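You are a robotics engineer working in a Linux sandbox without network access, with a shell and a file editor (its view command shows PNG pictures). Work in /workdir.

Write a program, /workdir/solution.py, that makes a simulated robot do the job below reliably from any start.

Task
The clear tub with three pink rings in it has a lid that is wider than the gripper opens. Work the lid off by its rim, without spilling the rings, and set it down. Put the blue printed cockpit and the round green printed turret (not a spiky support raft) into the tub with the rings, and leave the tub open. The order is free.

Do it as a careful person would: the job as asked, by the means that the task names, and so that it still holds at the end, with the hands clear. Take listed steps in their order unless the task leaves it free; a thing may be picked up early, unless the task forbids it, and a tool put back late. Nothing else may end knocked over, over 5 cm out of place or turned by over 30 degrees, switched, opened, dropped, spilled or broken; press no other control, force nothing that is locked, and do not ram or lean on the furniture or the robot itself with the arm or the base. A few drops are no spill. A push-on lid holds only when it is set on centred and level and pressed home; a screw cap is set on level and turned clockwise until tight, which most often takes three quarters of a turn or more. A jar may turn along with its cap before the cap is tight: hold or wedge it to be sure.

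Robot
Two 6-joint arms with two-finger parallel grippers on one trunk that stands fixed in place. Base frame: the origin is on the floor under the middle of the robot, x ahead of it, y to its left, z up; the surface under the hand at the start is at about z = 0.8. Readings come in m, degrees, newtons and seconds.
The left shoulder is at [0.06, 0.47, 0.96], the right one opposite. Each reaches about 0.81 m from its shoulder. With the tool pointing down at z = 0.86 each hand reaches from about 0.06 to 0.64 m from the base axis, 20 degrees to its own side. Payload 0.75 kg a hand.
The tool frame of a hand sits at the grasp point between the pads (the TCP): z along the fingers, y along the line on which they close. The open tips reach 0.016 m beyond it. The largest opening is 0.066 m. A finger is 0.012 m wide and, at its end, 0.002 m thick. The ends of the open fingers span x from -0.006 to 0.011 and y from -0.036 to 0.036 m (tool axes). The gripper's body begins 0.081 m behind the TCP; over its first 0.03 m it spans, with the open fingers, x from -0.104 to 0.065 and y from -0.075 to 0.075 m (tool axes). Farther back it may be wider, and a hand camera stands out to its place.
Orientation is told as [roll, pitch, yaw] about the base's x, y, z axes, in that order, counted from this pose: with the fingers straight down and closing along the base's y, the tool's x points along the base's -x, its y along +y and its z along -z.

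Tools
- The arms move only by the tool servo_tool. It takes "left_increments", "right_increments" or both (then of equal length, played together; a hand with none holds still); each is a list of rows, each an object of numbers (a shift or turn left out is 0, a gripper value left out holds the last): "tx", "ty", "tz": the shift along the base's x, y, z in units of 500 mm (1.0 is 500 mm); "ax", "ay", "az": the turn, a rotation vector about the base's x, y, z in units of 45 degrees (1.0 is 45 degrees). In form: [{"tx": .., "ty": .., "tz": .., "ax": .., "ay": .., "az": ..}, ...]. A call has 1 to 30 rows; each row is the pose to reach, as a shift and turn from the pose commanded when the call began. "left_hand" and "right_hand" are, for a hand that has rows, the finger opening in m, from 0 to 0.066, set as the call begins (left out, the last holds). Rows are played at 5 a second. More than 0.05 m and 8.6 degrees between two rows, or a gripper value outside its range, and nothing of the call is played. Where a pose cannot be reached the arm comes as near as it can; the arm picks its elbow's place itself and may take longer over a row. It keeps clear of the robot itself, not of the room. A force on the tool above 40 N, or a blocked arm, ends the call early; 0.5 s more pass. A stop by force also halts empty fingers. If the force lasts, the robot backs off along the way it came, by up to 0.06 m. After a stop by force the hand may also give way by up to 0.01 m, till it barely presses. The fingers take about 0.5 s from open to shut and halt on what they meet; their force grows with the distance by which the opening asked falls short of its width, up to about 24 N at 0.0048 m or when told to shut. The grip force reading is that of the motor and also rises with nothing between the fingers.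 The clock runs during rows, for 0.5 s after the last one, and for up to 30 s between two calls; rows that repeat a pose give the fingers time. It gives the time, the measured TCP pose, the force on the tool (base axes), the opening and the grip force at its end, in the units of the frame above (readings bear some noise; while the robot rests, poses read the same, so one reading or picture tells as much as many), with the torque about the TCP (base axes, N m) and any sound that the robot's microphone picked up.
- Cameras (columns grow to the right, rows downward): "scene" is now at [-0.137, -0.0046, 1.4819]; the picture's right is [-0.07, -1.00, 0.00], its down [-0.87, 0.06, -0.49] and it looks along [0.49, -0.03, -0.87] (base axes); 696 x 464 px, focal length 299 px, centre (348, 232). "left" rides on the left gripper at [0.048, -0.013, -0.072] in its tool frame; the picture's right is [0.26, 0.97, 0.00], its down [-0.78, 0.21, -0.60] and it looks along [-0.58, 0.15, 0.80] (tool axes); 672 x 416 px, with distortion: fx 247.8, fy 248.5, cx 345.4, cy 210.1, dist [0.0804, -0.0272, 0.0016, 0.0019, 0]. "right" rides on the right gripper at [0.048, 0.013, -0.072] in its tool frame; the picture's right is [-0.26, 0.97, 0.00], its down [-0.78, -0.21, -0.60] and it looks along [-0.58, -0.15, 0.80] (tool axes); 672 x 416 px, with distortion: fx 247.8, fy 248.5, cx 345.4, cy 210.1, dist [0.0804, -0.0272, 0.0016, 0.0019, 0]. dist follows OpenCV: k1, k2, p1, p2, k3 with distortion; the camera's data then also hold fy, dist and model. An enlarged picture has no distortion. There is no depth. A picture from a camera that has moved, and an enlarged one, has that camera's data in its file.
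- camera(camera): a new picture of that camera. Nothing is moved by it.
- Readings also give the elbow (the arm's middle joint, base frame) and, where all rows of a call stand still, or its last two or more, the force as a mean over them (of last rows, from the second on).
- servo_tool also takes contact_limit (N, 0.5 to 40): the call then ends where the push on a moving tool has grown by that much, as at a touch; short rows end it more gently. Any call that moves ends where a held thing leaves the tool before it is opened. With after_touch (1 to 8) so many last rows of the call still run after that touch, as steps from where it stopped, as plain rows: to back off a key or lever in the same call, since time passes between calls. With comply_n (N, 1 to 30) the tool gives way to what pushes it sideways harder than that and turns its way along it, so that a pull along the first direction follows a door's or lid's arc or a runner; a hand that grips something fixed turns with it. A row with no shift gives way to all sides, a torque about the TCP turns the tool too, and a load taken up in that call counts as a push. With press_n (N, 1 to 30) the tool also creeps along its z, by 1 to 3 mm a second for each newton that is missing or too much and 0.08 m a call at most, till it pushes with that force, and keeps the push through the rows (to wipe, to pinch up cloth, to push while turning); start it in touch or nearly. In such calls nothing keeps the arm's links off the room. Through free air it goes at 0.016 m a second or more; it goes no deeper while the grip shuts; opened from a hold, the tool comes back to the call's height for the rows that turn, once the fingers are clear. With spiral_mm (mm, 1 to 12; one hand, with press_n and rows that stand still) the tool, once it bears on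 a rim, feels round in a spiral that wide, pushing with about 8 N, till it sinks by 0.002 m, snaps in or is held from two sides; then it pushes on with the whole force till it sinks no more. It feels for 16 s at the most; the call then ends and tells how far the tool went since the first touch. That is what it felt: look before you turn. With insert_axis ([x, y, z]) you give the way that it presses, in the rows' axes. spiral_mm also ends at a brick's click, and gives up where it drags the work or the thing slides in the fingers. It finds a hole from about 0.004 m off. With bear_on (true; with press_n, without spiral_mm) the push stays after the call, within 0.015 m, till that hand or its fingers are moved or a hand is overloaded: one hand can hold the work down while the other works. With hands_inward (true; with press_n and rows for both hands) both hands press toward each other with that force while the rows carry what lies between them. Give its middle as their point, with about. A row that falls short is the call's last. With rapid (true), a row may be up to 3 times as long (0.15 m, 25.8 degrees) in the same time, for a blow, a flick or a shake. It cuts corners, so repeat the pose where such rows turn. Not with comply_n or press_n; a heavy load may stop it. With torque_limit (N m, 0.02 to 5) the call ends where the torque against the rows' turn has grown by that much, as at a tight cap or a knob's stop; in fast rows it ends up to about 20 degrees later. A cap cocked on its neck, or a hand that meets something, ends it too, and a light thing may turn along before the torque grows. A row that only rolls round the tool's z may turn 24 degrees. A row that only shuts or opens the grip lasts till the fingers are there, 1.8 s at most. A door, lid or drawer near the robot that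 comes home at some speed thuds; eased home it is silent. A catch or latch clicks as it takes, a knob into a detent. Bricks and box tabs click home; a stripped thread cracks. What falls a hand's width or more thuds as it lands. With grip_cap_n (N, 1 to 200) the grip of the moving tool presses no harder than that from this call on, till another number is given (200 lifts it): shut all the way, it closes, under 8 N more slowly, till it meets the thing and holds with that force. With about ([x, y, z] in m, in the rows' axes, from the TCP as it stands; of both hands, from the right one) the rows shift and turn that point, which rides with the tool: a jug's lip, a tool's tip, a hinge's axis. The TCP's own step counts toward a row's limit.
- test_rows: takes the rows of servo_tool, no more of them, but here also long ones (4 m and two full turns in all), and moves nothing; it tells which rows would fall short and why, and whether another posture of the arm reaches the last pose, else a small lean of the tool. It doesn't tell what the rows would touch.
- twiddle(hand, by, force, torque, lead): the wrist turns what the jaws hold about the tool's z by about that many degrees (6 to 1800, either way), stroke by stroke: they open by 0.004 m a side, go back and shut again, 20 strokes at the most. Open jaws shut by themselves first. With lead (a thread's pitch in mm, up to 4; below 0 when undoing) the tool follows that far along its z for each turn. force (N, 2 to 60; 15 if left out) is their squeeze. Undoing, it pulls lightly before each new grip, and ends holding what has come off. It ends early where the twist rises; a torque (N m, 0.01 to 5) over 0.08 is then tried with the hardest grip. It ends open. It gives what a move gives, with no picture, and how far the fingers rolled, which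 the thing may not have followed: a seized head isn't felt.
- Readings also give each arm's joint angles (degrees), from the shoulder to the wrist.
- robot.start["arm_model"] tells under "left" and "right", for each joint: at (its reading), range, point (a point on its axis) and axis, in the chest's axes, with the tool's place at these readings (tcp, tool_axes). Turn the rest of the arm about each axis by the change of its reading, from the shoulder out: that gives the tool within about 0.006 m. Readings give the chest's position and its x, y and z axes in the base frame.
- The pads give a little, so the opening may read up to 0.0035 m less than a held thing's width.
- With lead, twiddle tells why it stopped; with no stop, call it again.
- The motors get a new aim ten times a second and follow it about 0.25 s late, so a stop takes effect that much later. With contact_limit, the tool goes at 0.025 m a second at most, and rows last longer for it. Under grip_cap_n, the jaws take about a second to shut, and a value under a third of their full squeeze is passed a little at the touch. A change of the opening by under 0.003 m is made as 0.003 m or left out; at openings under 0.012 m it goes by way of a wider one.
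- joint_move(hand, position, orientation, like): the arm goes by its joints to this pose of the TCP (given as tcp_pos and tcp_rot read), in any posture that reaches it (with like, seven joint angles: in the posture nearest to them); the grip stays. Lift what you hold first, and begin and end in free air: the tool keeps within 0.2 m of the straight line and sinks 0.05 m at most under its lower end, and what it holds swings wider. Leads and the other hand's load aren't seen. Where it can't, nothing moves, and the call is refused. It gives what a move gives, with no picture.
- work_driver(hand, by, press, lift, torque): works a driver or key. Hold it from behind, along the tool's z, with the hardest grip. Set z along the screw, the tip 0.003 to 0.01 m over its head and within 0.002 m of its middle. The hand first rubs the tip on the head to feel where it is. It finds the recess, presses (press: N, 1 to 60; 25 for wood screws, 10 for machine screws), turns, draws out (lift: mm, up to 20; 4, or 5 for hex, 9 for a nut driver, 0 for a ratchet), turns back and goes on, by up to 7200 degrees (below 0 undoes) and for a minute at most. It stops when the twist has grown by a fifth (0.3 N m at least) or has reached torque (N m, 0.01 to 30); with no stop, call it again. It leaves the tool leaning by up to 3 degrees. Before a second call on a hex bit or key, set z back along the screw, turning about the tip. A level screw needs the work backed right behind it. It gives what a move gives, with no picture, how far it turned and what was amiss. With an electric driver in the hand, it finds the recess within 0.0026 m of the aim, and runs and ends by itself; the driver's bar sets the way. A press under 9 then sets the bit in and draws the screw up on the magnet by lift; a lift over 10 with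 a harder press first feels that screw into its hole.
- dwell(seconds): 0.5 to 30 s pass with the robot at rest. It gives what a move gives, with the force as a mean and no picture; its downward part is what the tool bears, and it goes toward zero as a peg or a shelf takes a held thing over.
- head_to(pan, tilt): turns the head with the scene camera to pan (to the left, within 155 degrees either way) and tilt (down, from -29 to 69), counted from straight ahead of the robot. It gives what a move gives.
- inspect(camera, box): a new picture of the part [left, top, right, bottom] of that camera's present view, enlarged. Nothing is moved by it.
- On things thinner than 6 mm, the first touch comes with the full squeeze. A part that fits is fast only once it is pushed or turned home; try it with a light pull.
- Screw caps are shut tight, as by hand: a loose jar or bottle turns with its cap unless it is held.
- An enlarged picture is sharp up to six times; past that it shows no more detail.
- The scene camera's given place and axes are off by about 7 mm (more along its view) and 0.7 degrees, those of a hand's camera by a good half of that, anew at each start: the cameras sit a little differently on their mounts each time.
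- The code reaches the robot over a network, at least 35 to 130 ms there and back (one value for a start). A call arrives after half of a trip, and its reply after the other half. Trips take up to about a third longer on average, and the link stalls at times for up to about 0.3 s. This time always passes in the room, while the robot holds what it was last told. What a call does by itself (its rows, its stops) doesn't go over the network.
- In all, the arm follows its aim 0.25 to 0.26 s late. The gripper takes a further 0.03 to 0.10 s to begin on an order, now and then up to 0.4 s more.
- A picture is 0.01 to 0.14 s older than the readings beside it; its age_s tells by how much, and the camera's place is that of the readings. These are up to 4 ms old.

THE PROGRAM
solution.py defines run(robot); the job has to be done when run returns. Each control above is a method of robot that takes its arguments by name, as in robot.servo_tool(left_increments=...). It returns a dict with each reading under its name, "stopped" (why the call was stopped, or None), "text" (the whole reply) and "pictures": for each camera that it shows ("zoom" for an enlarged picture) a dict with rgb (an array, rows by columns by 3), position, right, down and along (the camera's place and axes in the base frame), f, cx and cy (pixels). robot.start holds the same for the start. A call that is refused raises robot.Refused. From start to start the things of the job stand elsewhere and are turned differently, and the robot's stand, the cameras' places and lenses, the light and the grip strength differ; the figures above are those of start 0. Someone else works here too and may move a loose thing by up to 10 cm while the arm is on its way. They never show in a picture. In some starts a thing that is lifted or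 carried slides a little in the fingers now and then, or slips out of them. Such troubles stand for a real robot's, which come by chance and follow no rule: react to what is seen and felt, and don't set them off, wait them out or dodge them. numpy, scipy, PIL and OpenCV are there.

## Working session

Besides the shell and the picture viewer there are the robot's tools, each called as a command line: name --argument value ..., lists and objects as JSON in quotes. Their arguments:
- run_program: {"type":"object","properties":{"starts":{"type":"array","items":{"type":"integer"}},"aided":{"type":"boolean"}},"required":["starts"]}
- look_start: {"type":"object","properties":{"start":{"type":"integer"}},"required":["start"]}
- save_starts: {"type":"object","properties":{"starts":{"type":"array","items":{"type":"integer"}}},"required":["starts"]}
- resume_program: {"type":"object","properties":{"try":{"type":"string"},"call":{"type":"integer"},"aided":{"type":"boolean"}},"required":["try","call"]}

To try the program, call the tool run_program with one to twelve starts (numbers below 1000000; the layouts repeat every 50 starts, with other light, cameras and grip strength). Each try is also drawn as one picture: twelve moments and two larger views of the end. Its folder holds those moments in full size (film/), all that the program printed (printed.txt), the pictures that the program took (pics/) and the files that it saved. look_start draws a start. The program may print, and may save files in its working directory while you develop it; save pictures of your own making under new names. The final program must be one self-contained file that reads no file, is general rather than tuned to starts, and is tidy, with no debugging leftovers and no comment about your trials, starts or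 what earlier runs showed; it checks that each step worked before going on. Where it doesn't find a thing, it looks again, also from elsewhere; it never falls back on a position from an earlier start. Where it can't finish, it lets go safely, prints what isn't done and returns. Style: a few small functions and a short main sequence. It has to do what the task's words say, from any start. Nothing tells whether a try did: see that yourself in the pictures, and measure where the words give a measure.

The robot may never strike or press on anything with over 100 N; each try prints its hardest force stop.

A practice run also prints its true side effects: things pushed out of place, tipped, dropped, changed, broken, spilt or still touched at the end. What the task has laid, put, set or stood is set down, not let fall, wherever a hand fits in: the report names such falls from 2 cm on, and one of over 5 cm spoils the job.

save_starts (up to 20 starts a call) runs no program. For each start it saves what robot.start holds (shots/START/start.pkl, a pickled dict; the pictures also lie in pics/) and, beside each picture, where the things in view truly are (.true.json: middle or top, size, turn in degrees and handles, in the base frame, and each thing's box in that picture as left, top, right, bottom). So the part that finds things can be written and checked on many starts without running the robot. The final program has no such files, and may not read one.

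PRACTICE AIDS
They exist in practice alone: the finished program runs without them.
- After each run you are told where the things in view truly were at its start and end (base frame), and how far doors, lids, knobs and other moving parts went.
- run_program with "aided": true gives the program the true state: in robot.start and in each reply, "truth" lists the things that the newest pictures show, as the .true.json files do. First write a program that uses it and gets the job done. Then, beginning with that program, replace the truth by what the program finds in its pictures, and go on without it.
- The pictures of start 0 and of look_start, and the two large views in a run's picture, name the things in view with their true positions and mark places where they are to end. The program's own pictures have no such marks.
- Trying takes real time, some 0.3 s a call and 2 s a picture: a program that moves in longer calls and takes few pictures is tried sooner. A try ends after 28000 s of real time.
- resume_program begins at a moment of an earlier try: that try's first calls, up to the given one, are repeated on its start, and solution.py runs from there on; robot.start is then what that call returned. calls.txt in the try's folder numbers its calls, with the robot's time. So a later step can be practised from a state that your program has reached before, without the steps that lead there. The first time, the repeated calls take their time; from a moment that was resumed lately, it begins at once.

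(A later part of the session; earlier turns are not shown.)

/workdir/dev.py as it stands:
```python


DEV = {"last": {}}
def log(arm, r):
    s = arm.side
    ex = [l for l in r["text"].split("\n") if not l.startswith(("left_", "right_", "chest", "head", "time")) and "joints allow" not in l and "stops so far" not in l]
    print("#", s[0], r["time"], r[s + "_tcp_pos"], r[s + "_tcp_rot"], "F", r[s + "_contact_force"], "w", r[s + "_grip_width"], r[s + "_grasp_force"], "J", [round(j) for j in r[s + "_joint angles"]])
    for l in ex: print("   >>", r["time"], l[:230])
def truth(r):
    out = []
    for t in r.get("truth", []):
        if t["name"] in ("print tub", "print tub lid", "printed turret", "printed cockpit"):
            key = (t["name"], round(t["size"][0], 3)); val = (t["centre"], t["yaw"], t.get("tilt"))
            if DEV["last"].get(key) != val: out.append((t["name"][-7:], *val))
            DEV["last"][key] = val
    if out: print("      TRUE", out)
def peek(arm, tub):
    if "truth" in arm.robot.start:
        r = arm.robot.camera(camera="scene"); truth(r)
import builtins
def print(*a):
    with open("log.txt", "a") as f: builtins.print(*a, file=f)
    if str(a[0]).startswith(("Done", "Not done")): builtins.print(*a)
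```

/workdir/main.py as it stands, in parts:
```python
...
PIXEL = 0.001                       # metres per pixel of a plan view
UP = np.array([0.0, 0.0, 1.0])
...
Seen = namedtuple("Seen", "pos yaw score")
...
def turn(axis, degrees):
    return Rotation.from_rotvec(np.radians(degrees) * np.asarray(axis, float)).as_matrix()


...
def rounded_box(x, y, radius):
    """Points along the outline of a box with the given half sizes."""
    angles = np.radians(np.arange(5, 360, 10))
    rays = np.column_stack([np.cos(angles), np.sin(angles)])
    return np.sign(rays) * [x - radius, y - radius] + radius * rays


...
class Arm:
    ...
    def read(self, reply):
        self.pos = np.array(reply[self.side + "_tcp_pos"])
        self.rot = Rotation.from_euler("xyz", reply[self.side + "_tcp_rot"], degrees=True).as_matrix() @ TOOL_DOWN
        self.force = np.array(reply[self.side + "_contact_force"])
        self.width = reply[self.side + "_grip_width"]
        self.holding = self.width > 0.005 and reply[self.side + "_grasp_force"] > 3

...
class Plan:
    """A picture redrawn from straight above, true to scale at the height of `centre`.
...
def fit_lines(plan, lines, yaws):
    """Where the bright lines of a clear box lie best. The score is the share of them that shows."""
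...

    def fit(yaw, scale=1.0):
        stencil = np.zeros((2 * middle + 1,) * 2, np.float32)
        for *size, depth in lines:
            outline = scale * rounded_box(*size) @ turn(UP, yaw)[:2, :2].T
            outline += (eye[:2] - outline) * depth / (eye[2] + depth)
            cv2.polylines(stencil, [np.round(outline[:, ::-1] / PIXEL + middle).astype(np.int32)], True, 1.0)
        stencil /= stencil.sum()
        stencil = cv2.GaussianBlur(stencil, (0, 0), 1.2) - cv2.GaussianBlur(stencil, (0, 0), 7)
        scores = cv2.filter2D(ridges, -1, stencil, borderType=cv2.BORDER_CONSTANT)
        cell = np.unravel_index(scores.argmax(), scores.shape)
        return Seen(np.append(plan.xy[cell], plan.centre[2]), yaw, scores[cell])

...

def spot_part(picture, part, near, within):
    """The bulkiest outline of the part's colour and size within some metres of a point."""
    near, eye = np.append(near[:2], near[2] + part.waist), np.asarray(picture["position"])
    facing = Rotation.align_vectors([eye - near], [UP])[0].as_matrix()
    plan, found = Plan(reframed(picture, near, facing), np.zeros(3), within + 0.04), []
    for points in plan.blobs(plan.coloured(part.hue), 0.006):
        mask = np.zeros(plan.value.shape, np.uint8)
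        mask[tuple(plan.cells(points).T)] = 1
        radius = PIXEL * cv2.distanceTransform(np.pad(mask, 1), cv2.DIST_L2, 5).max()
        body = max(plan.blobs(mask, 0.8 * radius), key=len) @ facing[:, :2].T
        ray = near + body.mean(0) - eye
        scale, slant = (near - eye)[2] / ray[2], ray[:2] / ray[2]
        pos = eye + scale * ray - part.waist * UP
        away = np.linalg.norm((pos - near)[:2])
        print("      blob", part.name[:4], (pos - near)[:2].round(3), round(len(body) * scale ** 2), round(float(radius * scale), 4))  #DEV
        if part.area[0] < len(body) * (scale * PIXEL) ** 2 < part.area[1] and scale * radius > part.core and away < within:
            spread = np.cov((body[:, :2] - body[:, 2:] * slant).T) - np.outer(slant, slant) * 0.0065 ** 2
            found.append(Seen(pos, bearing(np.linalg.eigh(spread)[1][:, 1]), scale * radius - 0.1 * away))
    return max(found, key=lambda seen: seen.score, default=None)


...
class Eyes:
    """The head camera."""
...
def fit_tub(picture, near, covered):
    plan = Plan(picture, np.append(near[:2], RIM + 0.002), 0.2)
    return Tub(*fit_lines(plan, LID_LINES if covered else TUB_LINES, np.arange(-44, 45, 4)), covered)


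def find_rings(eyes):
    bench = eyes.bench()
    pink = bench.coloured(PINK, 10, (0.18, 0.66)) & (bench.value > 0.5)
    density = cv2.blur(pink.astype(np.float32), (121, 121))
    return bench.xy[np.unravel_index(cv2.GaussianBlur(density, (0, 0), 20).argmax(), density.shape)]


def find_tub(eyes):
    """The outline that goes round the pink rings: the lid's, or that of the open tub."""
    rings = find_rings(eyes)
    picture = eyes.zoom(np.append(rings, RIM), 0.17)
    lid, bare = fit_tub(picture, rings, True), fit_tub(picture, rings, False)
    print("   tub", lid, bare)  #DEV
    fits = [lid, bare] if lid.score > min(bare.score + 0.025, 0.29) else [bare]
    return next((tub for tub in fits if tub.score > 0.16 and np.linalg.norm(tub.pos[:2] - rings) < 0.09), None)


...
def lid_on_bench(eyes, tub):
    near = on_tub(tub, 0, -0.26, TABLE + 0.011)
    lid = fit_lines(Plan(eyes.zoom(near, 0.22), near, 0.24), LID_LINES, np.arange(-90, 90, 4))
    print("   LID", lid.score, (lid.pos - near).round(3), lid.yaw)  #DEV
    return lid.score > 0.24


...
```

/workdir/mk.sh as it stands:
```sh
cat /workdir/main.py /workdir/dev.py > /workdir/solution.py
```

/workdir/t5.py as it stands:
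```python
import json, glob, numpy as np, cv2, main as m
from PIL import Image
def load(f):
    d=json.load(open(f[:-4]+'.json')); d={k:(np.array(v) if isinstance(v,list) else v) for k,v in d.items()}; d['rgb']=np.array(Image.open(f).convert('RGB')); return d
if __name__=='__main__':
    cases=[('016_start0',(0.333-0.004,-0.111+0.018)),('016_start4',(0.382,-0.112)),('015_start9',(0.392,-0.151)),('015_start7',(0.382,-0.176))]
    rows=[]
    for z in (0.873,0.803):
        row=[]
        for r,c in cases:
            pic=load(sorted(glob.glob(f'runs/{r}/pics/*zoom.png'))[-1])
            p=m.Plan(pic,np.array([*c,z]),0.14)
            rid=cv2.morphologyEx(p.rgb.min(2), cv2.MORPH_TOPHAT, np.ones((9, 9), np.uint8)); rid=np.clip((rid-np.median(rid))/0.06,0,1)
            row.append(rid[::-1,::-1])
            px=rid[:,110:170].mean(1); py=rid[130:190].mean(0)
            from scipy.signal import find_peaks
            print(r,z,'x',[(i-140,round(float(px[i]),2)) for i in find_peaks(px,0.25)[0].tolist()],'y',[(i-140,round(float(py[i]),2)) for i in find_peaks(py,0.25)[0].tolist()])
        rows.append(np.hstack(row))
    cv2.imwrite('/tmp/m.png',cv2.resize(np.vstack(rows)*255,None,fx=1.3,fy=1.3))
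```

View /tmp/a.png

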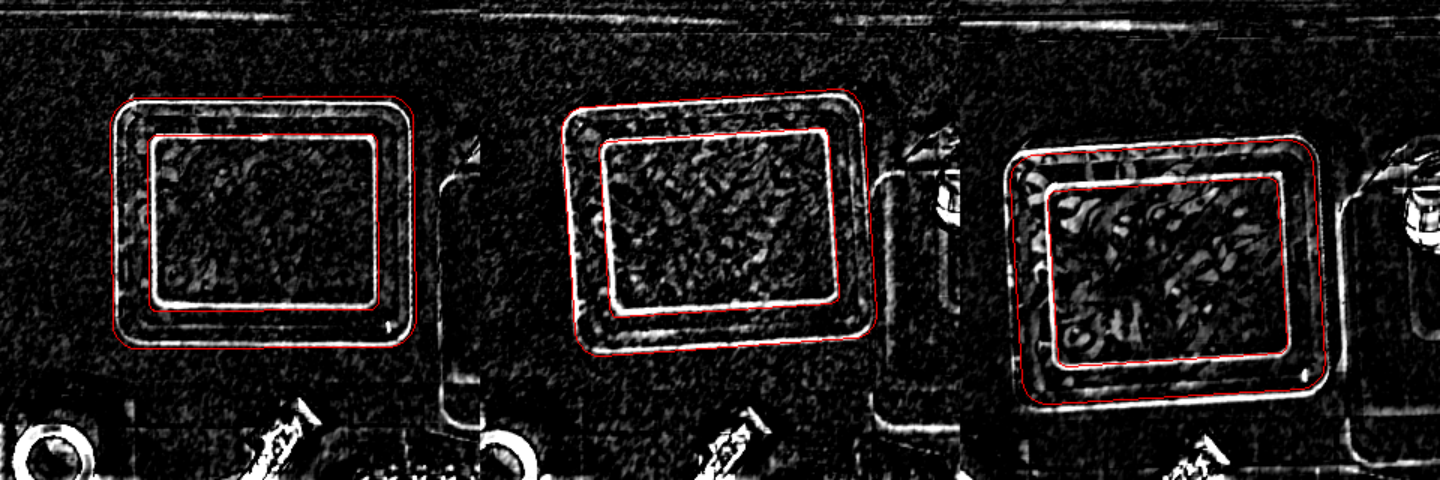

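```bash
cd /workdir && python - <<'E'
s=open('main.py').read()
old=s[s.index("    def fit(yaw, scale=1.0):"):s.index("def spot_part(")]
new='''    def fit(yaw, scale):
        stencil = np.zeros((2 * middle + 1,) * 2, np.float32)
        for *size, depth in lines:
            outline = scale * rounded_box(*size) @ turn(UP, yaw)[:2, :2].T
            outline += (eye[:2] - outline) * depth / (eye[2] + depth)
            cv2.polylines(stencil, [np.round(outline[:, ::-1] / PIXEL + middle).astype(np.int32)], True, 1.0)
        stencil /= stencil.sum()
        stencil = cv2.GaussianBlur(stencil, (0, 0), 1.2) - cv2.GaussianBlur(stencil, (0, 0), 7)
        scores = cv2.filter2D(ridges, -1, stencil, borderType=cv2.BORDER_CONSTANT)
        return scores.max(), yaw, scale, np.unravel_index(scores.argmax(), scores.shape)

    _, yaw, scale, _ = max(fit(yaw, scale) for yaw in yaws for scale in (0.97, 1, 1.03))
    score, yaw, _, cell = max(fit(yaw + more, scale + wider) for more in np.arange(-2, 2.1, 0.5) for wider in (-0.015, 0, 0.015))
    return Seen(np.append(plan.xy[cell], plan.centre[2]), yaw, score)


'''
open('main.py','w').write(s.replace(old,new))
E
cat > t19.py <<'E'
import sys; sys.path.insert(0,'/workdir')
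import numpy as np, cv2, glob, re, time, main as m
from t5 import load
import builtins
m.print=lambda *a: None
class E:
    def __init__(s,sc,z): s.view=sc; s.z=z
    bench=m.Eyes.bench
    def zoom(s,*a): return s.z
for d in sorted(glob.glob('runs/02[67]_*'))[int(sys.argv[1])::2]:
    row=[]
    for z in sorted(glob.glob(d+'/pics/*_zoom.png')):
        n=int(z[-12:-9]); sc=f'{d}/pics/{n-1:03d}_scene.png'
        if not glob.glob(sc): continue
        Z=load(z); S=load(sc)
        if not 2.2<Z['f']/S['f']<4.2: continue
        e=E(S,Z); r=m.find_rings(e)
        t=time.process_time(); a,b=m.fit_tub(Z,r,True),m.fit_tub(Z,r,False); t=time.process_time()-t
        row.append(f'{a.score:.2f}/{b.score:.2f}')
    print(d[5:],' '.join(row),round(t,1),flush=True)
E
(python t19.py 0 > /tmp/o0 & python t19.py 1 > /tmp/o1; wait); cat /tmp/o0 /tmp/o1
```

```text
026_start0 0.41/0.28 0.26/0.31 0.26/0.31 0.26/0.32 0.22/0.32 0.25/0.29 0.25/0.29 0.18/0.32 0.23/0.29 2.4
026_start13  2.4
026_start3 0.40/0.24 0.24/0.26 0.24/0.26 0.25/0.27 0.21/0.25 0.23/0.26 0.23/0.25 0.19/0.27 0.24/0.30 2.8
026_start63  2.8
027_start101 0.38/0.26 0.18/0.25 0.18/0.25 0.18/0.26 0.16/0.28 0.16/0.26 0.15/0.25 0.15/0.28 0.17/0.24 2.4
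027_start104  2.4
027_start106  2.4
027_start109  2.4
027_start112  2.4
027_start116 0.37/0.23 0.18/0.26 0.18/0.27 0.18/0.26 0.19/0.28 0.20/0.27 0.21/0.26 0.18/0.28 0.16/0.24 0.17/0.25 2.3Traceback (most recent call last):
  File "/workdir/t19.py", line 20, in <module>
    print(d[5:],' '.join(row),round(t,1),flush=True)
                                    ^
NameError: name 't' is not defined
```

```bash
cd /workdir && sed -i 's/<4.2: continue/<5.6: continue/; s/,round(t,1),flush/,flush/' t19.py && (python t19.py 0 > /tmp/o0 & python t19.py 1 > /tmp/o1; wait); cat /tmp/o0 /tmp/o1
```

```text
026_start0 0.41/0.28 0.26/0.31 0.26/0.31 0.26/0.32 0.22/0.32 0.25/0.29 0.25/0.29 0.18/0.32 0.23/0.29
026_start13 0.40/0.28 0.24/0.30 0.23/0.30 0.23/0.30 0.23/0.33 0.23/0.31 0.23/0.30 0.24/0.35 0.23/0.30
026_start3 0.40/0.24 0.24/0.26 0.24/0.26 0.25/0.27 0.21/0.25 0.23/0.26 0.23/0.25 0.19/0.27 0.24/0.30
026_start63 0.42/0.30 0.18/0.31 0.18/0.31 0.18/0.31 0.19/0.33 0.14/0.32 0.15/0.32 0.16/0.35 0.14/0.32
027_start101 0.38/0.26 0.18/0.25 0.18/0.25 0.18/0.26 0.16/0.28 0.16/0.26 0.15/0.25 0.15/0.28 0.17/0.24
027_start104 0.42/0.30 0.18/0.31 0.17/0.31 0.17/0.29 0.12/0.31 0.16/0.31 0.15/0.28 0.15/0.31 0.15/0.30
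027_start106 0.43/0.29 0.21/0.31 0.21/0.31 0.21/0.32 0.21/0.33 0.22/0.31 0.22/0.31 0.21/0.35 0.23/0.33
027_start109 0.38/0.27 0.18/0.29 0.17/0.28 0.15/0.31 0.21/0.29 0.20/0.28 0.13/0.31 0.20/0.30
027_start112 0.38/0.28 0.20/0.31 0.19/0.31 0.19/0.31 0.20/0.33 0.19/0.29 0.19/0.29 0.13/0.33 0.20/0.30
027_start116 0.37/0.23 0.18/0.26 0.18/0.27 0.18/0.26 0.19/0.28 0.20/0.27 0.21/0.26 0.18/0.28 0.16/0.24 0.17/0.25
026_start10 0.38/0.24 0.11/0.25 0.11/0.25 0.14/0.28 0.10/0.24 0.11/0.25 0.13/0.29 0.12/0.24
026_start14 0.39/0.26 0.26/0.27 0.26/0.27 0.21/0.31 0.20/0.28 0.20/0.27 0.20/0.31 0.20/0.29
026_start58 0.36/0.26 0.16/0.22 0.16/0.21 0.16/0.23 0.17/0.24 0.16/0.24 0.15/0.26 0.16/0.24
026_start8 0.39/0.24 0.16/0.24 0.14/0.23 0.15/0.24 0.18/0.27 0.14/0.24 0.14/0.26 0.14/0.23
027_start102 0.40/0.24 0.17/0.23 0.17/0.23 0.17/0.23 0.18/0.28 0.17/0.24 0.17/0.23 0.19/0.28 0.18/0.26
027_start105 0.38/0.25 0.14/0.24 0.13/0.23 0.14/0.27 0.13/0.24 0.14/0.23 0.14/0.28 0.12/0.24
027_start107 0.36/0.23 0.15/0.23 0.15/0.24 0.15/0.23 0.17/0.26 0.14/0.24 0.15/0.23 0.14/0.26 0.15/0.23
027_start111 0.35/0.26 0.16/0.26 0.16/0.25 0.15/0.27 0.16/0.23 0.16/0.24 0.16/0.28 0.17/0.26
027_start115 0.38/0.29 0.21/0.28 0.21/0.28 0.19/0.32 0.17/0.27 0.18/0.28 0.17/0.31 0.16/0.26
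027_start117 0.43/0.30 0.21/0.33 0.21/0.33 0.21/0.32 0.22/0.35 0.20/0.32 0.20/0.31 0.21/0.35 0.21/0.32
```

```bash
cd /workdir && python - <<'E'
s=open('main.py').read()
s=s.replace("min(bare.score + 0.025, 0.29)","min(bare.score + 0.04, 0.31)").replace("return lid.score > 0.24","return lid.score > 0.26")
open('main.py','w').write(s)
E
cat > t18.py <<'E'
import sys; sys.path.insert(0,'/workdir')
import numpy as np, cv2, glob, re, main as m
from t5 import load
for s,n,c in ((104,110,(0.38,-0.332)),(105,111,(0.375,-0.428)),(116,113,(0.396,-0.382))):
    pic=load(f'runs/027_start{s}/pics/{n}_zoom.png')
    print(m.fit_lines(m.Plan(pic,np.array([*c,0.811]),0.24),m.LID_LINES,np.arange(-90,90,4)))
    pic=load(sorted(glob.glob(f'runs/027_start{s}/pics/*_scene.png'))[2])
    print(' none',m.fit_lines(m.Plan(pic,np.array([*c,0.811]),0.24),m.LID_LINES,np.arange(-90,90,4)))
E
python t18.py; ./mk.sh
```

```text
Seen(pos=array([ 0.368, -0.317,  0.811]), yaw=np.float64(0.0), score=np.float32(0.37069783))
 none Seen(pos=array([ 0.433, -0.123,  0.811]), yaw=np.float64(-89.5), score=np.float32(0.17222208))
Seen(pos=array([ 0.363, -0.429,  0.811]), yaw=np.float64(3.5), score=np.float32(0.4119773))
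 none Seen(pos=array([ 0.434, -0.249,  0.811]), yaw=np.float64(-89.5), score=np.float32(0.13937305))
Seen(pos=array([ 0.417, -0.404,  0.811]), yaw=np.float64(3.5), score=np.float32(0.3369653))
 none Seen(pos=array([ 0.44 , -0.17 ,  0.811]), yaw=np.float64(0.0), score=np.float32(0.14909708))
```

run_program --starts '[150,151,152,153,154,156,158,160,163,164,168,169]'

```text
start 150: the program ran to its end; ended at 291 s after 235 calls; force stops 0; side effects: none; picture: runs/028_start150/film.png
truly, at the start (base frame, m): print tub middle [0.33, -0.1, 0.836], turned -90.0 degrees; printed cockpit middle [0.375, 0.044, 0.812], turned -170.0 degrees; printed turret middle [0.401, 0.211, 0.814], turned -140.0 degrees; print tub lid middle [0.33, -0.1, 0.87], turned -90.0 degrees; printed collar middle [0.293, -0.101, 0.825], turned -91.0 degrees; printed collar middle [0.293, -0.153, 0.825], turned -91.0 degrees; turret print middle [0.59, 0.132, 0.921], turned -90.0 degrees; printed collar middle [0.294, -0.049, 0.825], turned -91.0 degrees; support raft middle [0.485, 0.205, 0.81], turned -110.0 degrees; cockpit print middle [0.59, 0.07, 0.918], turned -90.0 degrees; loaded build plate middle [0.59, 0.1, 0.856], turned -90.0 degrees; printed cockpit middle [0.57, 0.31, 0.814], turned -70.0 degrees; plastic scraper middle [0.548, -0.059, 0.803], turned -15.0 degrees; steel parts tray middle [0.57, 0.35, 0.81], turned -88.0 degrees; support raft middle [0.485, -0.325, 0.812], turned -50.0 degrees; printed hull middle [0.55, -0.23, 0.815], turned -90.0 degrees
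truly, at the end (base frame, m): print tub middle [0.33, -0.109, 0.836], turned -90.0 degrees; printed cockpit middle [0.347, -0.086, 0.815], turned -84.0 degrees; printed turret middle [0.349, -0.133, 0.817], turned 79.0 degrees; print tub lid middle [0.333, -0.336, 0.805], turned -89.0 degrees; masking tape middle [0.49, -0.475, 0.809], turned -90.0 degrees; support raft middle [0.485, -0.325, 0.812], turned -50.0 degrees; sponge middle [0.51, -0.56, 0.816]; printed collar middle [0.293, -0.162, 0.825], turned -91.0 degrees; beaker middle [0.59, -0.4, 0.845], turned -90.0 degrees; steel parts tray middle [0.57, 0.35, 0.81], turned -88.0 degrees; printed collar middle [0.52, 0.66, 0.813], turned -50.0 degrees; printed cockpit middle [0.57, 0.31, 0.814], turned -70.0 degrees; support raft middle [0.485, 0.205, 0.81], turned -110.0 degrees; printed collar middle [0.293, -0.11, 0.825], turned -91.0 degrees; support raft middle [0.61, 0.5, 0.808], turned -25.0 degrees; stirring bar middle [0.61, -0.53, 0.805], turned -70.0 degrees
truly, parts that move: kitchen scale tare button slides from 0 (shut) to 2 (open) mm: -0 at the start, -0 to -0 on the way, -0 at the end; stirrer knob turns from 0 (shut) to 180 (open) degrees: 0 at the start, 0 to 0 on the way, 0 at the end
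Done: the lid is off and set down, and the cockpit and the turret are in the tub.

start 151: the program ran to its end; ended at 303 s after 229 calls; force stops 0; side effects: none; picture: runs/028_start151/film.png
truly, at the start (base frame, m): print tub middle [0.33, -0.2, 0.836], turned -90.0 degrees; printed cockpit middle [0.328, 0.091, 0.812], turned -130.0 degrees; printed turret middle [0.423, 0.075, 0.814], turned 180.0 degrees; print tub lid middle [0.33, -0.2, 0.87], turned -90.0 degrees; printed collar middle [0.293, -0.253, 0.825], turned -91.0 degrees; printed collar middle [0.294, -0.149, 0.825], turned -91.0 degrees; support raft middle [0.485, -0.425, 0.812], turned -50.0 degrees; printed collar middle [0.293, -0.201, 0.825], turned -91.0 degrees; printed hull middle [0.55, -0.33, 0.815], turned -90.0 degrees; support raft middle [0.485, 0.105, 0.81], turned -110.0 degrees; turret print middle [0.59, 0.032, 0.921], turned -90.0 degrees; cockpit print middle [0.59, -0.03, 0.918], turned -90.0 degrees; loaded build plate middle [0.59, 0.0, 0.856], turned -90.0 degrees; plastic scraper middle [0.548, -0.16, 0.803], turned -15.0 degrees; beaker middle [0.59, -0.5, 0.845], turned -90.0 degrees; sanding block middle [0.654, -0.22, 0.815], turned -90.0 degrees
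truly, at the end (base frame, m): print tub middle [0.323, -0.201, 0.836], turned -91.0 degrees; printed cockpit middle [0.345, -0.232, 0.815], turned -91.0 degrees; printed turret middle [0.343, -0.178, 0.817], turned 51.0 degrees; print tub lid middle [0.329, -0.433, 0.805], turned -92.0 degrees; printed collar middle [0.285, -0.255, 0.825], turned -91.0 degrees; support raft middle [0.485, -0.425, 0.812], turned -50.0 degrees; printed collar middle [0.287, -0.203, 0.825], turned -92.0 degrees; masking tape middle [0.49, -0.575, 0.809], turned -90.0 degrees; printed collar middle [0.52, 0.56, 0.813], turned -50.0 degrees; printed collar middle [0.288, -0.151, 0.825], turned -91.0 degrees; printed hull middle [0.55, -0.33, 0.815], turned -90.0 degrees; beaker middle [0.59, -0.5, 0.845], turned -90.0 degrees; sponge middle [0.51, -0.66, 0.816]; support raft middle [0.61, 0.4, 0.808], turned -25.0 degrees; steel parts tray middle [0.57, 0.25, 0.81], turned -88.0 degrees; curing chamber door middle [0.694, 0.545, 0.948], turned to 0.0 degrees (shut 0.0, open 115.0)
truly, parts that move: kitchen scale tare button slides from 0 (shut) to 2 (open) mm: -0 at the start, -0 to -0 on the way, -0 at the end; curing chamber door turns from 0 (shut) to 115 (open) degrees: 0 at the start, 0 to 0 on the way, 0 at the end; stirrer knob turns from 0 (shut) to 180 (open) degrees: 0 at the start, 0 to 0 on the way, 0 at the end
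Done: the lid is off and set down, and the cockpit and the turret are in the tub.

start 152: the program ran to its end; ended at 291 s after 226 calls; force stops 0; side effects: none; picture: runs/028_start152/film.png
truly, at the start (base frame, m): print tub middle [0.38, -0.15, 0.836], turned -90.0 degrees; printed cockpit middle [0.381, 0.054, 0.812], turned 29.0 degrees; printed turret middle [0.418, 0.213, 0.814], turned 50.0 degrees; print tub lid middle [0.38, -0.15, 0.87], turned -90.0 degrees; printed collar middle [0.343, -0.151, 0.825], turned -91.0 degrees; printed collar middle [0.343, -0.203, 0.825], turned -91.0 degrees; printed collar middle [0.344, -0.099, 0.825], turned -91.0 degrees; support raft middle [0.535, 0.155, 0.81], turned -110.0 degrees; plastic scraper middle [0.598, -0.109, 0.803], turned -15.0 degrees; turret print middle [0.64, 0.082, 0.921], turned -90.0 degrees; cockpit print middle [0.64, 0.02, 0.918], turned -90.0 degrees; printed hull middle [0.6, -0.28, 0.815], turned -90.0 degrees; support raft middle [0.535, -0.375, 0.812], turned -50.0 degrees; loaded build plate middle [0.64, 0.05, 0.856], turned -90.0 degrees
truly, at the end (base frame, m): print tub middle [0.38, -0.145, 0.836], turned -90.0 degrees; printed cockpit middle [0.403, -0.124, 0.815], turned 92.0 degrees; printed turret middle [0.406, -0.178, 0.817], turned 4.0 degrees; print tub lid middle [0.392, -0.383, 0.805], turned -88.0 degrees; printed collar middle [0.343, -0.201, 0.825], turned -91.0 degrees; support raft middle [0.535, -0.375, 0.812], turned -50.0 degrees; masking tape middle [0.54, -0.525, 0.809], turned -90.0 degrees; printed collar middle [0.344, -0.148, 0.825], turned -91.0 degrees; sponge middle [0.56, -0.61, 0.816]; printed collar middle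 [0.57, 0.61, 0.813], turned -50.0 degrees; beaker middle [0.64, -0.45, 0.845], turned -90.0 degrees; printed collar middle [0.345, -0.096, 0.825], turned -91.0 degrees; printed hull middle [0.6, -0.28, 0.815], turned -90.0 degrees
truly, parts that move: kitchen scale tare button slides from 0 (shut) to 2 (open) mm: -0 at the start, -0 to -0 on the way, -0 at the end; stirrer knob turns from 0 (shut) to 180 (open) degrees: 0 at the start, 0 to 0 on the way, 0 at the end
Done: the lid is off and set down, and the cockpit and the turret are in the tub.

start 153: the program ran to its end; ended at 310 s after 245 calls; force stops 0; side effects: print tub was pushed out of place; picture: runs/028_start153/film.png
truly, at the start (base frame, m): print tub middle [0.33, -0.1, 0.836], turned -90.0 degrees; printed cockpit middle [0.245, 0.162, 0.812], turned -73.0 degrees; printed turret middle [0.466, 0.134, 0.814], turned 128.0 degrees; print tub lid middle [0.33, -0.1, 0.87], turned -90.0 degrees; printed collar middle [0.293, -0.101, 0.825], turned -91.0 degrees; printed collar middle [0.294, -0.049, 0.825], turned -91.0 degrees; printed collar middle [0.293, -0.153, 0.825], turned -91.0 degrees; support raft middle [0.485, 0.205, 0.81], turned -110.0 degrees; cockpit print middle [0.59, 0.07, 0.918], turned -90.0 degrees; turret print middle [0.59, 0.132, 0.921], turned -90.0 degrees; loaded build plate middle [0.59, 0.1, 0.856], turned -90.0 degrees; plastic scraper middle [0.548, -0.06, 0.803], turned -15.0 degrees; printed hull middle [0.55, -0.23, 0.815], turned -90.0 degrees; support raft middle [0.485, -0.325, 0.812], turned -50.0 degrees; printed cockpit middle [0.57, 0.31, 0.814], turned -70.0 degrees
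truly, at the end (base frame, m): print tub middle [0.352, -0.159, 0.836], turned -99.0 degrees; printed cockpit middle [0.369, -0.19, 0.815], turned -102.0 degrees; printed turret middle [0.379, -0.137, 0.817], turned -119.0 degrees; print tub lid middle [0.317, -0.328, 0.842], turned -101.0 degrees; masking tape middle [0.49, -0.475, 0.809], turned -90.0 degrees; printed collar middle [0.307, -0.205, 0.825], turned -100.0 degrees; support raft middle [0.485, -0.325, 0.812], turned -50.0 degrees; sponge middle [0.51, -0.56, 0.816]; beaker middle [0.59, -0.4, 0.845], turned -90.0 degrees; printed collar middle [0.316, -0.154, 0.825], turned -100.0 degrees; steel parts tray middle [0.57, 0.35, 0.81], turned -88.0 degrees; printed collar middle [0.52, 0.66, 0.813], turned -50.0 degrees; support raft middle [0.485, 0.205, 0.81], turned -110.0 degrees; printed cockpit middle [0.57, 0.31, 0.814], turned -70.0 degrees; support raft middle [0.61, 0.5, 0.808], turned -25.0 degrees; stirring bar middle [0.61, -0.53, 0.805], turned -70.0 degrees
truly, parts that move: kitchen scale tare button slides from 0 (shut) to 2 (open) mm: -0 at the start, -0 to -0 on the way, -0 at the end; stirrer knob turns from 0 (shut) to 180 (open) degrees: 0 at the start, 0 to 0 on the way, 0 at the end
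Not done: both parts are in the open tub, but I do not see the lid lying flat on the bench

start 154: the program ran to its end; ended at 302 s after 234 calls; force stops 0; side effects: none; picture: runs/028_start154/film.png
truly, at the start (base frame, m): print tub middle [0.38, -0.1, 0.836], turned -90.0 degrees; printed cockpit middle [0.345, 0.037, 0.812], turned -180.0 degrees; printed turret middle [0.491, 0.271, 0.814], turned 19.0 degrees; print tub lid middle [0.38, -0.1, 0.87], turned -90.0 degrees; printed collar middle [0.343, -0.153, 0.825], turned -91.0 degrees; printed collar middle [0.343, -0.101, 0.825], turned -91.0 degrees; printed collar middle [0.344, -0.049, 0.825], turned -91.0 degrees; support raft middle [0.535, 0.205, 0.81], turned -110.0 degrees; turret print middle [0.64, 0.132, 0.921], turned -90.0 degrees; cockpit print middle [0.64, 0.07, 0.918], turned -90.0 degrees; loaded build plate middle [0.64, 0.1, 0.856], turned -90.0 degrees; support raft middle [0.535, -0.325, 0.812], turned -50.0 degrees; printed hull middle [0.6, -0.23, 0.815], turned -90.0 degrees; plastic scraper middle [0.598, -0.059, 0.803], turned -15.0 degrees; printed cockpit middle [0.62, 0.31, 0.814], turned -70.0 degrees; steel parts tray middle [0.62, 0.35, 0.81], turned -88.0 degrees
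truly, at the end (base frame, m): print tub middle [0.379, -0.109, 0.836], turned -91.0 degrees; printed cockpit middle [0.411, -0.079, 0.815], turned -94.0 degrees; printed turret middle [0.405, -0.136, 0.817], turned -9.0 degrees; print tub lid middle [0.382, -0.333, 0.805], turned -90.0 degrees; masking tape middle [0.54, -0.475, 0.809], turned -90.0 degrees; printed collar middle [0.34, -0.16, 0.825], turned -92.0 degrees; support raft middle [0.535, -0.325, 0.812], turned -50.0 degrees; sponge middle [0.56, -0.56, 0.816]; printed collar middle [0.343, -0.108, 0.825], turned -92.0 degrees; beaker middle [0.64, -0.4, 0.845], turned -90.0 degrees; support raft middle [0.535, 0.205, 0.81], turned -110.0 degrees; printed collar middle [0.57, 0.66, 0.813], turned -50.0 degrees
truly, parts that move: kitchen scale tare button slides from 0 (shut) to 2 (open) mm: -0 at the start, -0 to -0 on the way, -0 at the end; stirrer knob turns from 0 (shut) to 180 (open) degrees: 0 at the start, 0 to 0 on the way, 0 at the end
Done: the lid is off and set down, and the cockpit and the turret are in the tub.

start 156: the program ran to its end; ended at 292 s after 234 calls; force stops 0; side effects: none; picture: runs/028_start156/film.png
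truly, at the start (base frame, m): print tub middle [0.43, -0.15, 0.836], turned -90.0 degrees; printed cockpit middle [0.347, 0.07, 0.812], turned 85.0 degrees; printed turret middle [0.385, 0.162, 0.814], turned 78.0 degrees; print tub lid middle [0.43, -0.15, 0.87], turned -90.0 degrees; printed collar middle [0.393, -0.151, 0.825], turned -91.0 degrees; printed collar middle [0.393, -0.203, 0.825], turned -91.0 degrees; printed collar middle [0.394, -0.099, 0.825], turned -91.0 degrees; support raft middle [0.585, 0.155, 0.81], turned -110.0 degrees; turret print middle [0.69, 0.082, 0.921], turned -90.0 degrees; cockpit print middle [0.69, 0.02, 0.918], turned -90.0 degrees
truly, at the end (base frame, m): print tub middle [0.429, -0.155, 0.836], turned -90.0 degrees; printed cockpit middle [0.459, -0.132, 0.815], turned 87.0 degrees; printed turret middle [0.455, -0.185, 0.817], turned 90.0 degrees; print tub lid middle [0.432, -0.385, 0.805], turned -89.0 degrees; printed collar middle [0.392, -0.208, 0.825], turned -91.0 degrees; printed collar middle [0.393, -0.156, 0.825], turned -91.0 degrees; support raft middle [0.585, -0.375, 0.812], turned -50.0 degrees; masking tape middle [0.59, -0.525, 0.809], turned -90.0 degrees; printed collar middle [0.393, -0.104, 0.825], turned -90.0 degrees
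truly, parts that move: kitchen scale tare button slides from 0 (shut) to 2 (open) mm: -0 at the start, -0 to -0 on the way, -0 at the end; stirrer knob turns from 0 (shut) to 180 (open) degrees: 0 at the start, 0 to 0 on the way, 0 at the end
Done: the lid is off and set down, and the cockpit and the turret are in the tub.

start 158: the program ran to its end; ended at 313 s after 243 calls; force stops 0; side effects: none; picture: runs/028_start158/film.png
truly, at the start (base frame, m): print tub middle [0.38, -0.2, 0.836], turned -90.0 degrees; printed cockpit middle [0.352, 0.168, 0.812], turned -38.0 degrees; printed turret middle [0.562, 0.015, 0.814], turned -23.0 degrees; print tub lid middle [0.38, -0.2, 0.87], turned -90.0 degrees; printed collar middle [0.343, -0.201, 0.825], turned -91.0 degrees; printed collar middle [0.343, -0.253, 0.825], turned -91.0 degrees; printed collar middle [0.344, -0.149, 0.825], turned -91.0 degrees; plastic scraper middle [0.598, -0.16, 0.803], turned -15.0 degrees; cockpit print middle [0.64, -0.03, 0.918], turned -90.0 degrees; printed hull middle [0.6, -0.33, 0.815], turned -90.0 degrees; support raft middle [0.535, -0.425, 0.812], turned -50.0 degrees; support raft middle [0.535, 0.105, 0.81], turned -110.0 degrees; loaded build plate middle [0.64, 0.0, 0.856], turned -90.0 degrees; turret print middle [0.64, 0.032, 0.921], turned -90.0 degrees; sanding block middle [0.704, -0.22, 0.815], turned -90.0 degrees
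truly, at the end (base frame, m): print tub middle [0.383, -0.193, 0.836], turned -90.0 degrees; printed cockpit middle [0.404, -0.214, 0.815], turned 97.0 degrees; printed turret middle [0.414, -0.16, 0.817], turned 36.0 degrees; print tub lid middle [0.392, -0.421, 0.805], turned -90.0 degrees; printed collar middle [0.345, -0.246, 0.825], turned -91.0 degrees; support raft middle [0.535, -0.425, 0.812], turned -50.0 degrees; printed collar middle [0.346, -0.194, 0.825], turned -91.0 degrees; masking tape middle [0.54, -0.575, 0.809], turned -90.0 degrees; printed collar middle [0.347, -0.142, 0.825], turned -91.0 degrees; printed collar middle [0.57, 0.56, 0.813], turned -50.0 degrees; sponge middle [0.56, -0.66, 0.816]; beaker middle [0.64, -0.5, 0.845], turned -90.0 degrees; printed hull middle [0.6, -0.33, 0.815], turned -90.0 degrees
truly, parts that move: kitchen scale tare button slides from 0 (shut) to 2 (open) mm: -0 at the start, -0 to -0 on the way, -0 at the end; stirrer knob turns from 0 (shut) to 180 (open) degrees: 0 at the start, 0 to 0 on the way, 0 at the end
Done: the lid is off and set down, and the cockpit and the turret are in the tub.

start 160: the program ran to its end; ended at 412 s after 347 calls; force stops 0; side effects: none; picture: runs/028_start160/film.png
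truly, at the start (base frame, m): print tub middle [0.43, -0.2, 0.836], turned -90.0 degrees; printed cockpit middle [0.336, 0.071, 0.812], turned -162.0 degrees; printed turret middle [0.557, -0.052, 0.814], turned -82.0 degrees; printed collar middle [0.394, -0.149, 0.825], turned -91.0 degrees; print tub lid middle [0.43, -0.2, 0.87], turned -90.0 degrees; printed collar middle [0.393, -0.201, 0.825], turned -91.0 degrees; printed collar middle [0.393, -0.253, 0.825], turned -91.0 degrees; support raft middle [0.585, 0.105, 0.81], turned -110.0 degrees; turret print middle [0.69, 0.032, 0.921], turned -90.0 degrees; cockpit print middle [0.69, -0.03, 0.918], turned -90.0 degrees; loaded build plate middle [0.69, 0.0, 0.856], turned -90.0 degrees
truly, at the end (base frame, m): print tub middle [0.412, -0.197, 0.836], turned -80.0 degrees; printed cockpit middle [0.442, -0.216, 0.815], turned -82.0 degrees; printed turret middle [0.445, -0.153, 0.817], turned 8.0 degrees; print tub lid middle [0.428, -0.436, 0.805], turned -88.0 degrees; printed collar middle [0.384, -0.255, 0.825], turned -81.0 degrees; printed collar middle [0.377, -0.204, 0.825], turned -81.0 degrees; printed collar middle [0.368, -0.152, 0.825], turned -81.0 degrees; support raft middle [0.585, -0.425, 0.812], turned -50.0 degrees; masking tape middle [0.59, -0.575, 0.809], turned -90.0 degrees
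truly, parts that move: kitchen scale tare button slides from 0 (shut) to 2 (open) mm: -0 at the start, -0 to -0 on the way, -0 at the end; stirrer knob turns from 0 (shut) to 180 (open) degrees: 0 at the start, 0 to 0 on the way, 0 at the end
Done: the lid is off and set down, and the cockpit and the turret are in the tub.

start 163: the program ran to its end; ended at 313 s after 241 calls; force stops 0; side effects: none; picture: runs/028_start163/film.png
truly, at the start (base frame, m): print tub middle [0.43, -0.1, 0.836], turned -90.0 degrees; printed cockpit middle [0.546, 0.071, 0.812], turned 169.0 degrees; printed turret middle [0.603, 0.046, 0.814], turned 112.0 degrees; print tub lid middle [0.43, -0.1, 0.87], turned -90.0 degrees; printed collar middle [0.393, -0.153, 0.825], turned -91.0 degrees; printed collar middle [0.393, -0.101, 0.825], turned -91.0 degrees; printed collar middle [0.394, -0.049, 0.825], turned -91.0 degrees; support raft middle [0.585, -0.325, 0.812], turned -50.0 degrees; printed hull middle [0.65, -0.23, 0.815], turned -90.0 degrees; plastic scraper middle [0.648, -0.06, 0.803], turned -15.0 degrees; support raft middle [0.585, 0.205, 0.81], turned -110.0 degrees; cockpit print middle [0.69, 0.07, 0.918], turned -90.0 degrees
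truly, at the end (base frame, m): print tub middle [0.429, -0.096, 0.836], turned -89.0 degrees; printed cockpit middle [0.451, -0.124, 0.815], turned 98.0 degrees; printed turret middle [0.452, -0.067, 0.817], turned 112.0 degrees; print tub lid middle [0.444, -0.328, 0.805], turned -88.0 degrees; masking tape middle [0.59, -0.475, 0.809], turned -90.0 degrees; printed collar middle [0.392, -0.152, 0.825], turned -90.0 degrees; support raft middle [0.585, -0.325, 0.812], turned -50.0 degrees; sponge middle [0.61, -0.56, 0.816]
truly, parts that move: kitchen scale tare button slides from 0 (shut) to 2 (open) mm: -0 at the start, -0 to -0 on the way, -0 at the end; stirrer knob turns from 0 (shut) to 180 (open) degrees: 0 at the start, 0 to 0 on the way, 0 at the end
Done: the lid is off and set down, and the cockpit and the turret are in the tub.

start 164: the program ran to its end; ended at 302 s after 229 calls; force stops 0; side effects: none; picture: runs/028_start164/film.png
truly, at the start (base frame, m): print tub middle [0.33, -0.15, 0.836], turned -90.0 degrees; printed cockpit middle [0.224, 0.191, 0.812], turned -75.0 degrees; printed turret middle [0.447, -0.026, 0.814], turned -137.0 degrees; print tub lid middle [0.33, -0.15, 0.87], turned -90.0 degrees; printed collar middle [0.294, -0.099, 0.825], turned -91.0 degrees; printed collar middle [0.293, -0.203, 0.825], turned -91.0 degrees; printed collar middle [0.293, -0.151, 0.825], turned -91.0 degrees; support raft middle [0.485, 0.155, 0.81], turned -110.0 degrees; turret print middle [0.59, 0.082, 0.921], turned -90.0 degrees; cockpit print middle [0.59, 0.02, 0.918], turned -90.0 degrees; loaded build plate middle [0.59, 0.05, 0.856], turned -90.0 degrees; support raft middle [0.485, -0.375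, 0.812], turned -50.0 degrees; printed hull middle [0.55, -0.28, 0.815], turned -90.0 degrees; plastic scraper middle [0.548, -0.109, 0.803], turned -15.0 degrees; printed cockpit middle [0.57, 0.26, 0.814], turned -70.0 degrees
truly, at the end (base frame, m): print tub middle [0.333, -0.149, 0.836], turned -90.0 degrees; printed cockpit middle [0.355, -0.182, 0.815], turned -89.0 degrees; printed turret middle [0.351, -0.119, 0.817], turned -178.0 degrees; print tub lid middle [0.337, -0.376, 0.805], turned -90.0 degrees; support raft middle [0.485, -0.375, 0.812], turned -50.0 degrees; masking tape middle [0.49, -0.525, 0.809], turned -90.0 degrees; printed collar middle [0.296, -0.202, 0.825], turned -91.0 degrees; sponge middle [0.51, -0.61, 0.816]; beaker middle [0.59, -0.45, 0.845], turned -90.0 degrees; printed collar middle [0.52, 0.61, 0.813], turned -50.0 degrees; printed collar middle [0.296, -0.151, 0.825], turned -91.0 degrees; printed hull middle [0.55, -0.28, 0.815], turned -90.0 degrees; steel parts tray middle [0.57, 0.3, 0.81], turned -88.0 degrees; support raft middle [0.61, 0.45, 0.808], turned -25.0 degrees; printed collar middle [0.297, -0.099, 0.825], turned -91.0 degrees; printed cockpit middle [0.57, 0.26, 0.814], turned -70.0 degrees
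truly, parts that move: kitchen scale tare button slides from 0 (shut) to 2 (open) mm: -0 at the start, -0 to -0 on the way, -0 at the end; stirrer knob turns from 0 (shut) to 180 (open) degrees: 0 at the start, 0 to 0 on the way, 0 at the end
Done: the lid is off and set down, and the cockpit and the turret are in the tub.

start 168: the program ran to its end; ended at 262 s after 196 calls; force stops 0; side effects: none; picture: runs/028_start168/film.png
truly, at the start (base frame, m): print tub middle [0.38, -0.2, 0.836], turned -90.0 degrees; printed cockpit middle [0.382, 0.082, 0.812], turned -177.0 degrees; printed turret middle [0.442, -0.056, 0.814], turned 116.0 degrees; print tub lid middle [0.38, -0.2, 0.87], turned -90.0 degrees; printed collar middle [0.343, -0.201, 0.825], turned -91.0 degrees; printed collar middle [0.343, -0.253, 0.825], turned -91.0 degrees; printed collar middle [0.344, -0.149, 0.825], turned -91.0 degrees; support raft middle [0.535, 0.105, 0.81], turned -110.0 degrees; turret print middle [0.64, 0.032, 0.921], turned -90.0 degrees; cockpit print middle [0.64, -0.03, 0.918], turned -90.0 degrees; loaded build plate middle [0.64, 0.0, 0.856], turned -90.0 degrees; printed cockpit middle [0.62, 0.21, 0.814], turned -70.0 degrees; support raft middle [0.535, -0.425, 0.812], turned -50.0 degrees; plastic scraper middle [0.598, -0.16, 0.803], turned -15.0 degrees; printed hull middle [0.6, -0.33, 0.815], turned -90.0 degrees
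truly, at the end (base frame, m): print tub middle [0.374, -0.197, 0.836], turned -89.0 degrees; printed cockpit middle [0.395, -0.175, 0.815], turned -82.0 degrees; printed turret middle [0.395, -0.228, 0.817], turned -143.0 degrees; print tub lid middle [0.384, -0.434, 0.805], turned -89.0 degrees; printed collar middle [0.338, -0.254, 0.825], turned -90.0 degrees; printed collar middle [0.338, -0.202, 0.825], turned -90.0 degrees; support raft middle [0.535, -0.425, 0.812], turned -50.0 degrees; masking tape middle [0.54, -0.575, 0.809], turned -90.0 degrees; printed collar middle [0.338, -0.149, 0.825], turned -90.0 degrees; printed collar middle [0.57, 0.56, 0.813], turned -50.0 degrees; printed hull middle [0.6, -0.33, 0.815], turned -90.0 degrees; beaker middle [0.64, -0.5, 0.845], turned -90.0 degrees; sponge middle [0.56, -0.66, 0.816]
truly, parts that move: kitchen scale tare button slides from 0 (shut) to 2 (open) mm: -0 at the start, -0 to -0 on the way, -0 at the end; stirrer knob turns from 0 (shut) to 180 (open) degrees: 0 at the start, 0 to 0 on the way, 0 at the end
Done: the lid is off and set down, and the cockpit and the turret are in the tub.

start 169: the program ran to its end; ended at 264 s after 205 calls; force stops 0; side effects: none; picture: runs/028_start169/film.png
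truly, at the start (base frame, m): print tub middle [0.38, -0.2, 0.836], turned -90.0 degrees; printed cockpit middle [0.346, -0.049, 0.812], turned -27.0 degrees; printed turret middle [0.412, 0.142, 0.814], turned -45.0 degrees; print tub lid middle [0.38, -0.2, 0.87], turned -90.0 degrees; printed collar middle [0.344, -0.149, 0.825], turned -91.0 degrees; printed collar middle [0.343, -0.201, 0.825], turned -91.0 degrees; printed collar middle [0.343, -0.253, 0.825], turned -91.0 degrees; support raft middle [0.535, 0.105, 0.81], turned -110.0 degrees; turret print middle [0.64, 0.032, 0.921], turned -90.0 degrees; cockpit print middle [0.64, -0.03, 0.918], turned -90.0 degrees; loaded build plate middle [0.64, 0.0, 0.856], turned -90.0 degrees; plastic scraper middle [0.598, -0.16, 0.803], turned -15.0 degrees
truly, at the end (base frame, m): print tub middle [0.375, -0.199, 0.836], turned -90.0 degrees; printed cockpit middle [0.398, -0.23, 0.815], turned -88.0 degrees; printed turret middle [0.401, -0.178, 0.817], turned -78.0 degrees; print tub lid middle [0.385, -0.431, 0.805], turned -90.0 degrees; printed collar middle [0.337, -0.254, 0.825], turned -90.0 degrees; printed collar middle [0.339, -0.202, 0.825], turned -90.0 degrees; support raft middle [0.535, -0.425, 0.812], turned -50.0 degrees; masking tape middle [0.54, -0.575, 0.809], turned -90.0 degrees; printed collar middle [0.339, -0.151, 0.825], turned -91.0 degrees; printed collar middle [0.57, 0.56, 0.813], turned -50.0 degrees; printed hull middle [0.6, -0.33, 0.815], turned -90.0 degrees; beaker middle [0.64, -0.5, 0.845], turned -90.0 degrees; sponge middle [0.56, -0.66, 0.816]
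truly, parts that move: kitchen scale tare button slides from 0 (shut) to 2 (open) mm: -0 at the start, -0 to -0 on the way, -0 at the end; stirrer knob turns from 0 (shut) to 180 (open) degrees: 0 at the start, 0 to 0 on the way, 0 at the end
Done: the lid is off and set down, and the cockpit and the turret are in the tub.
```

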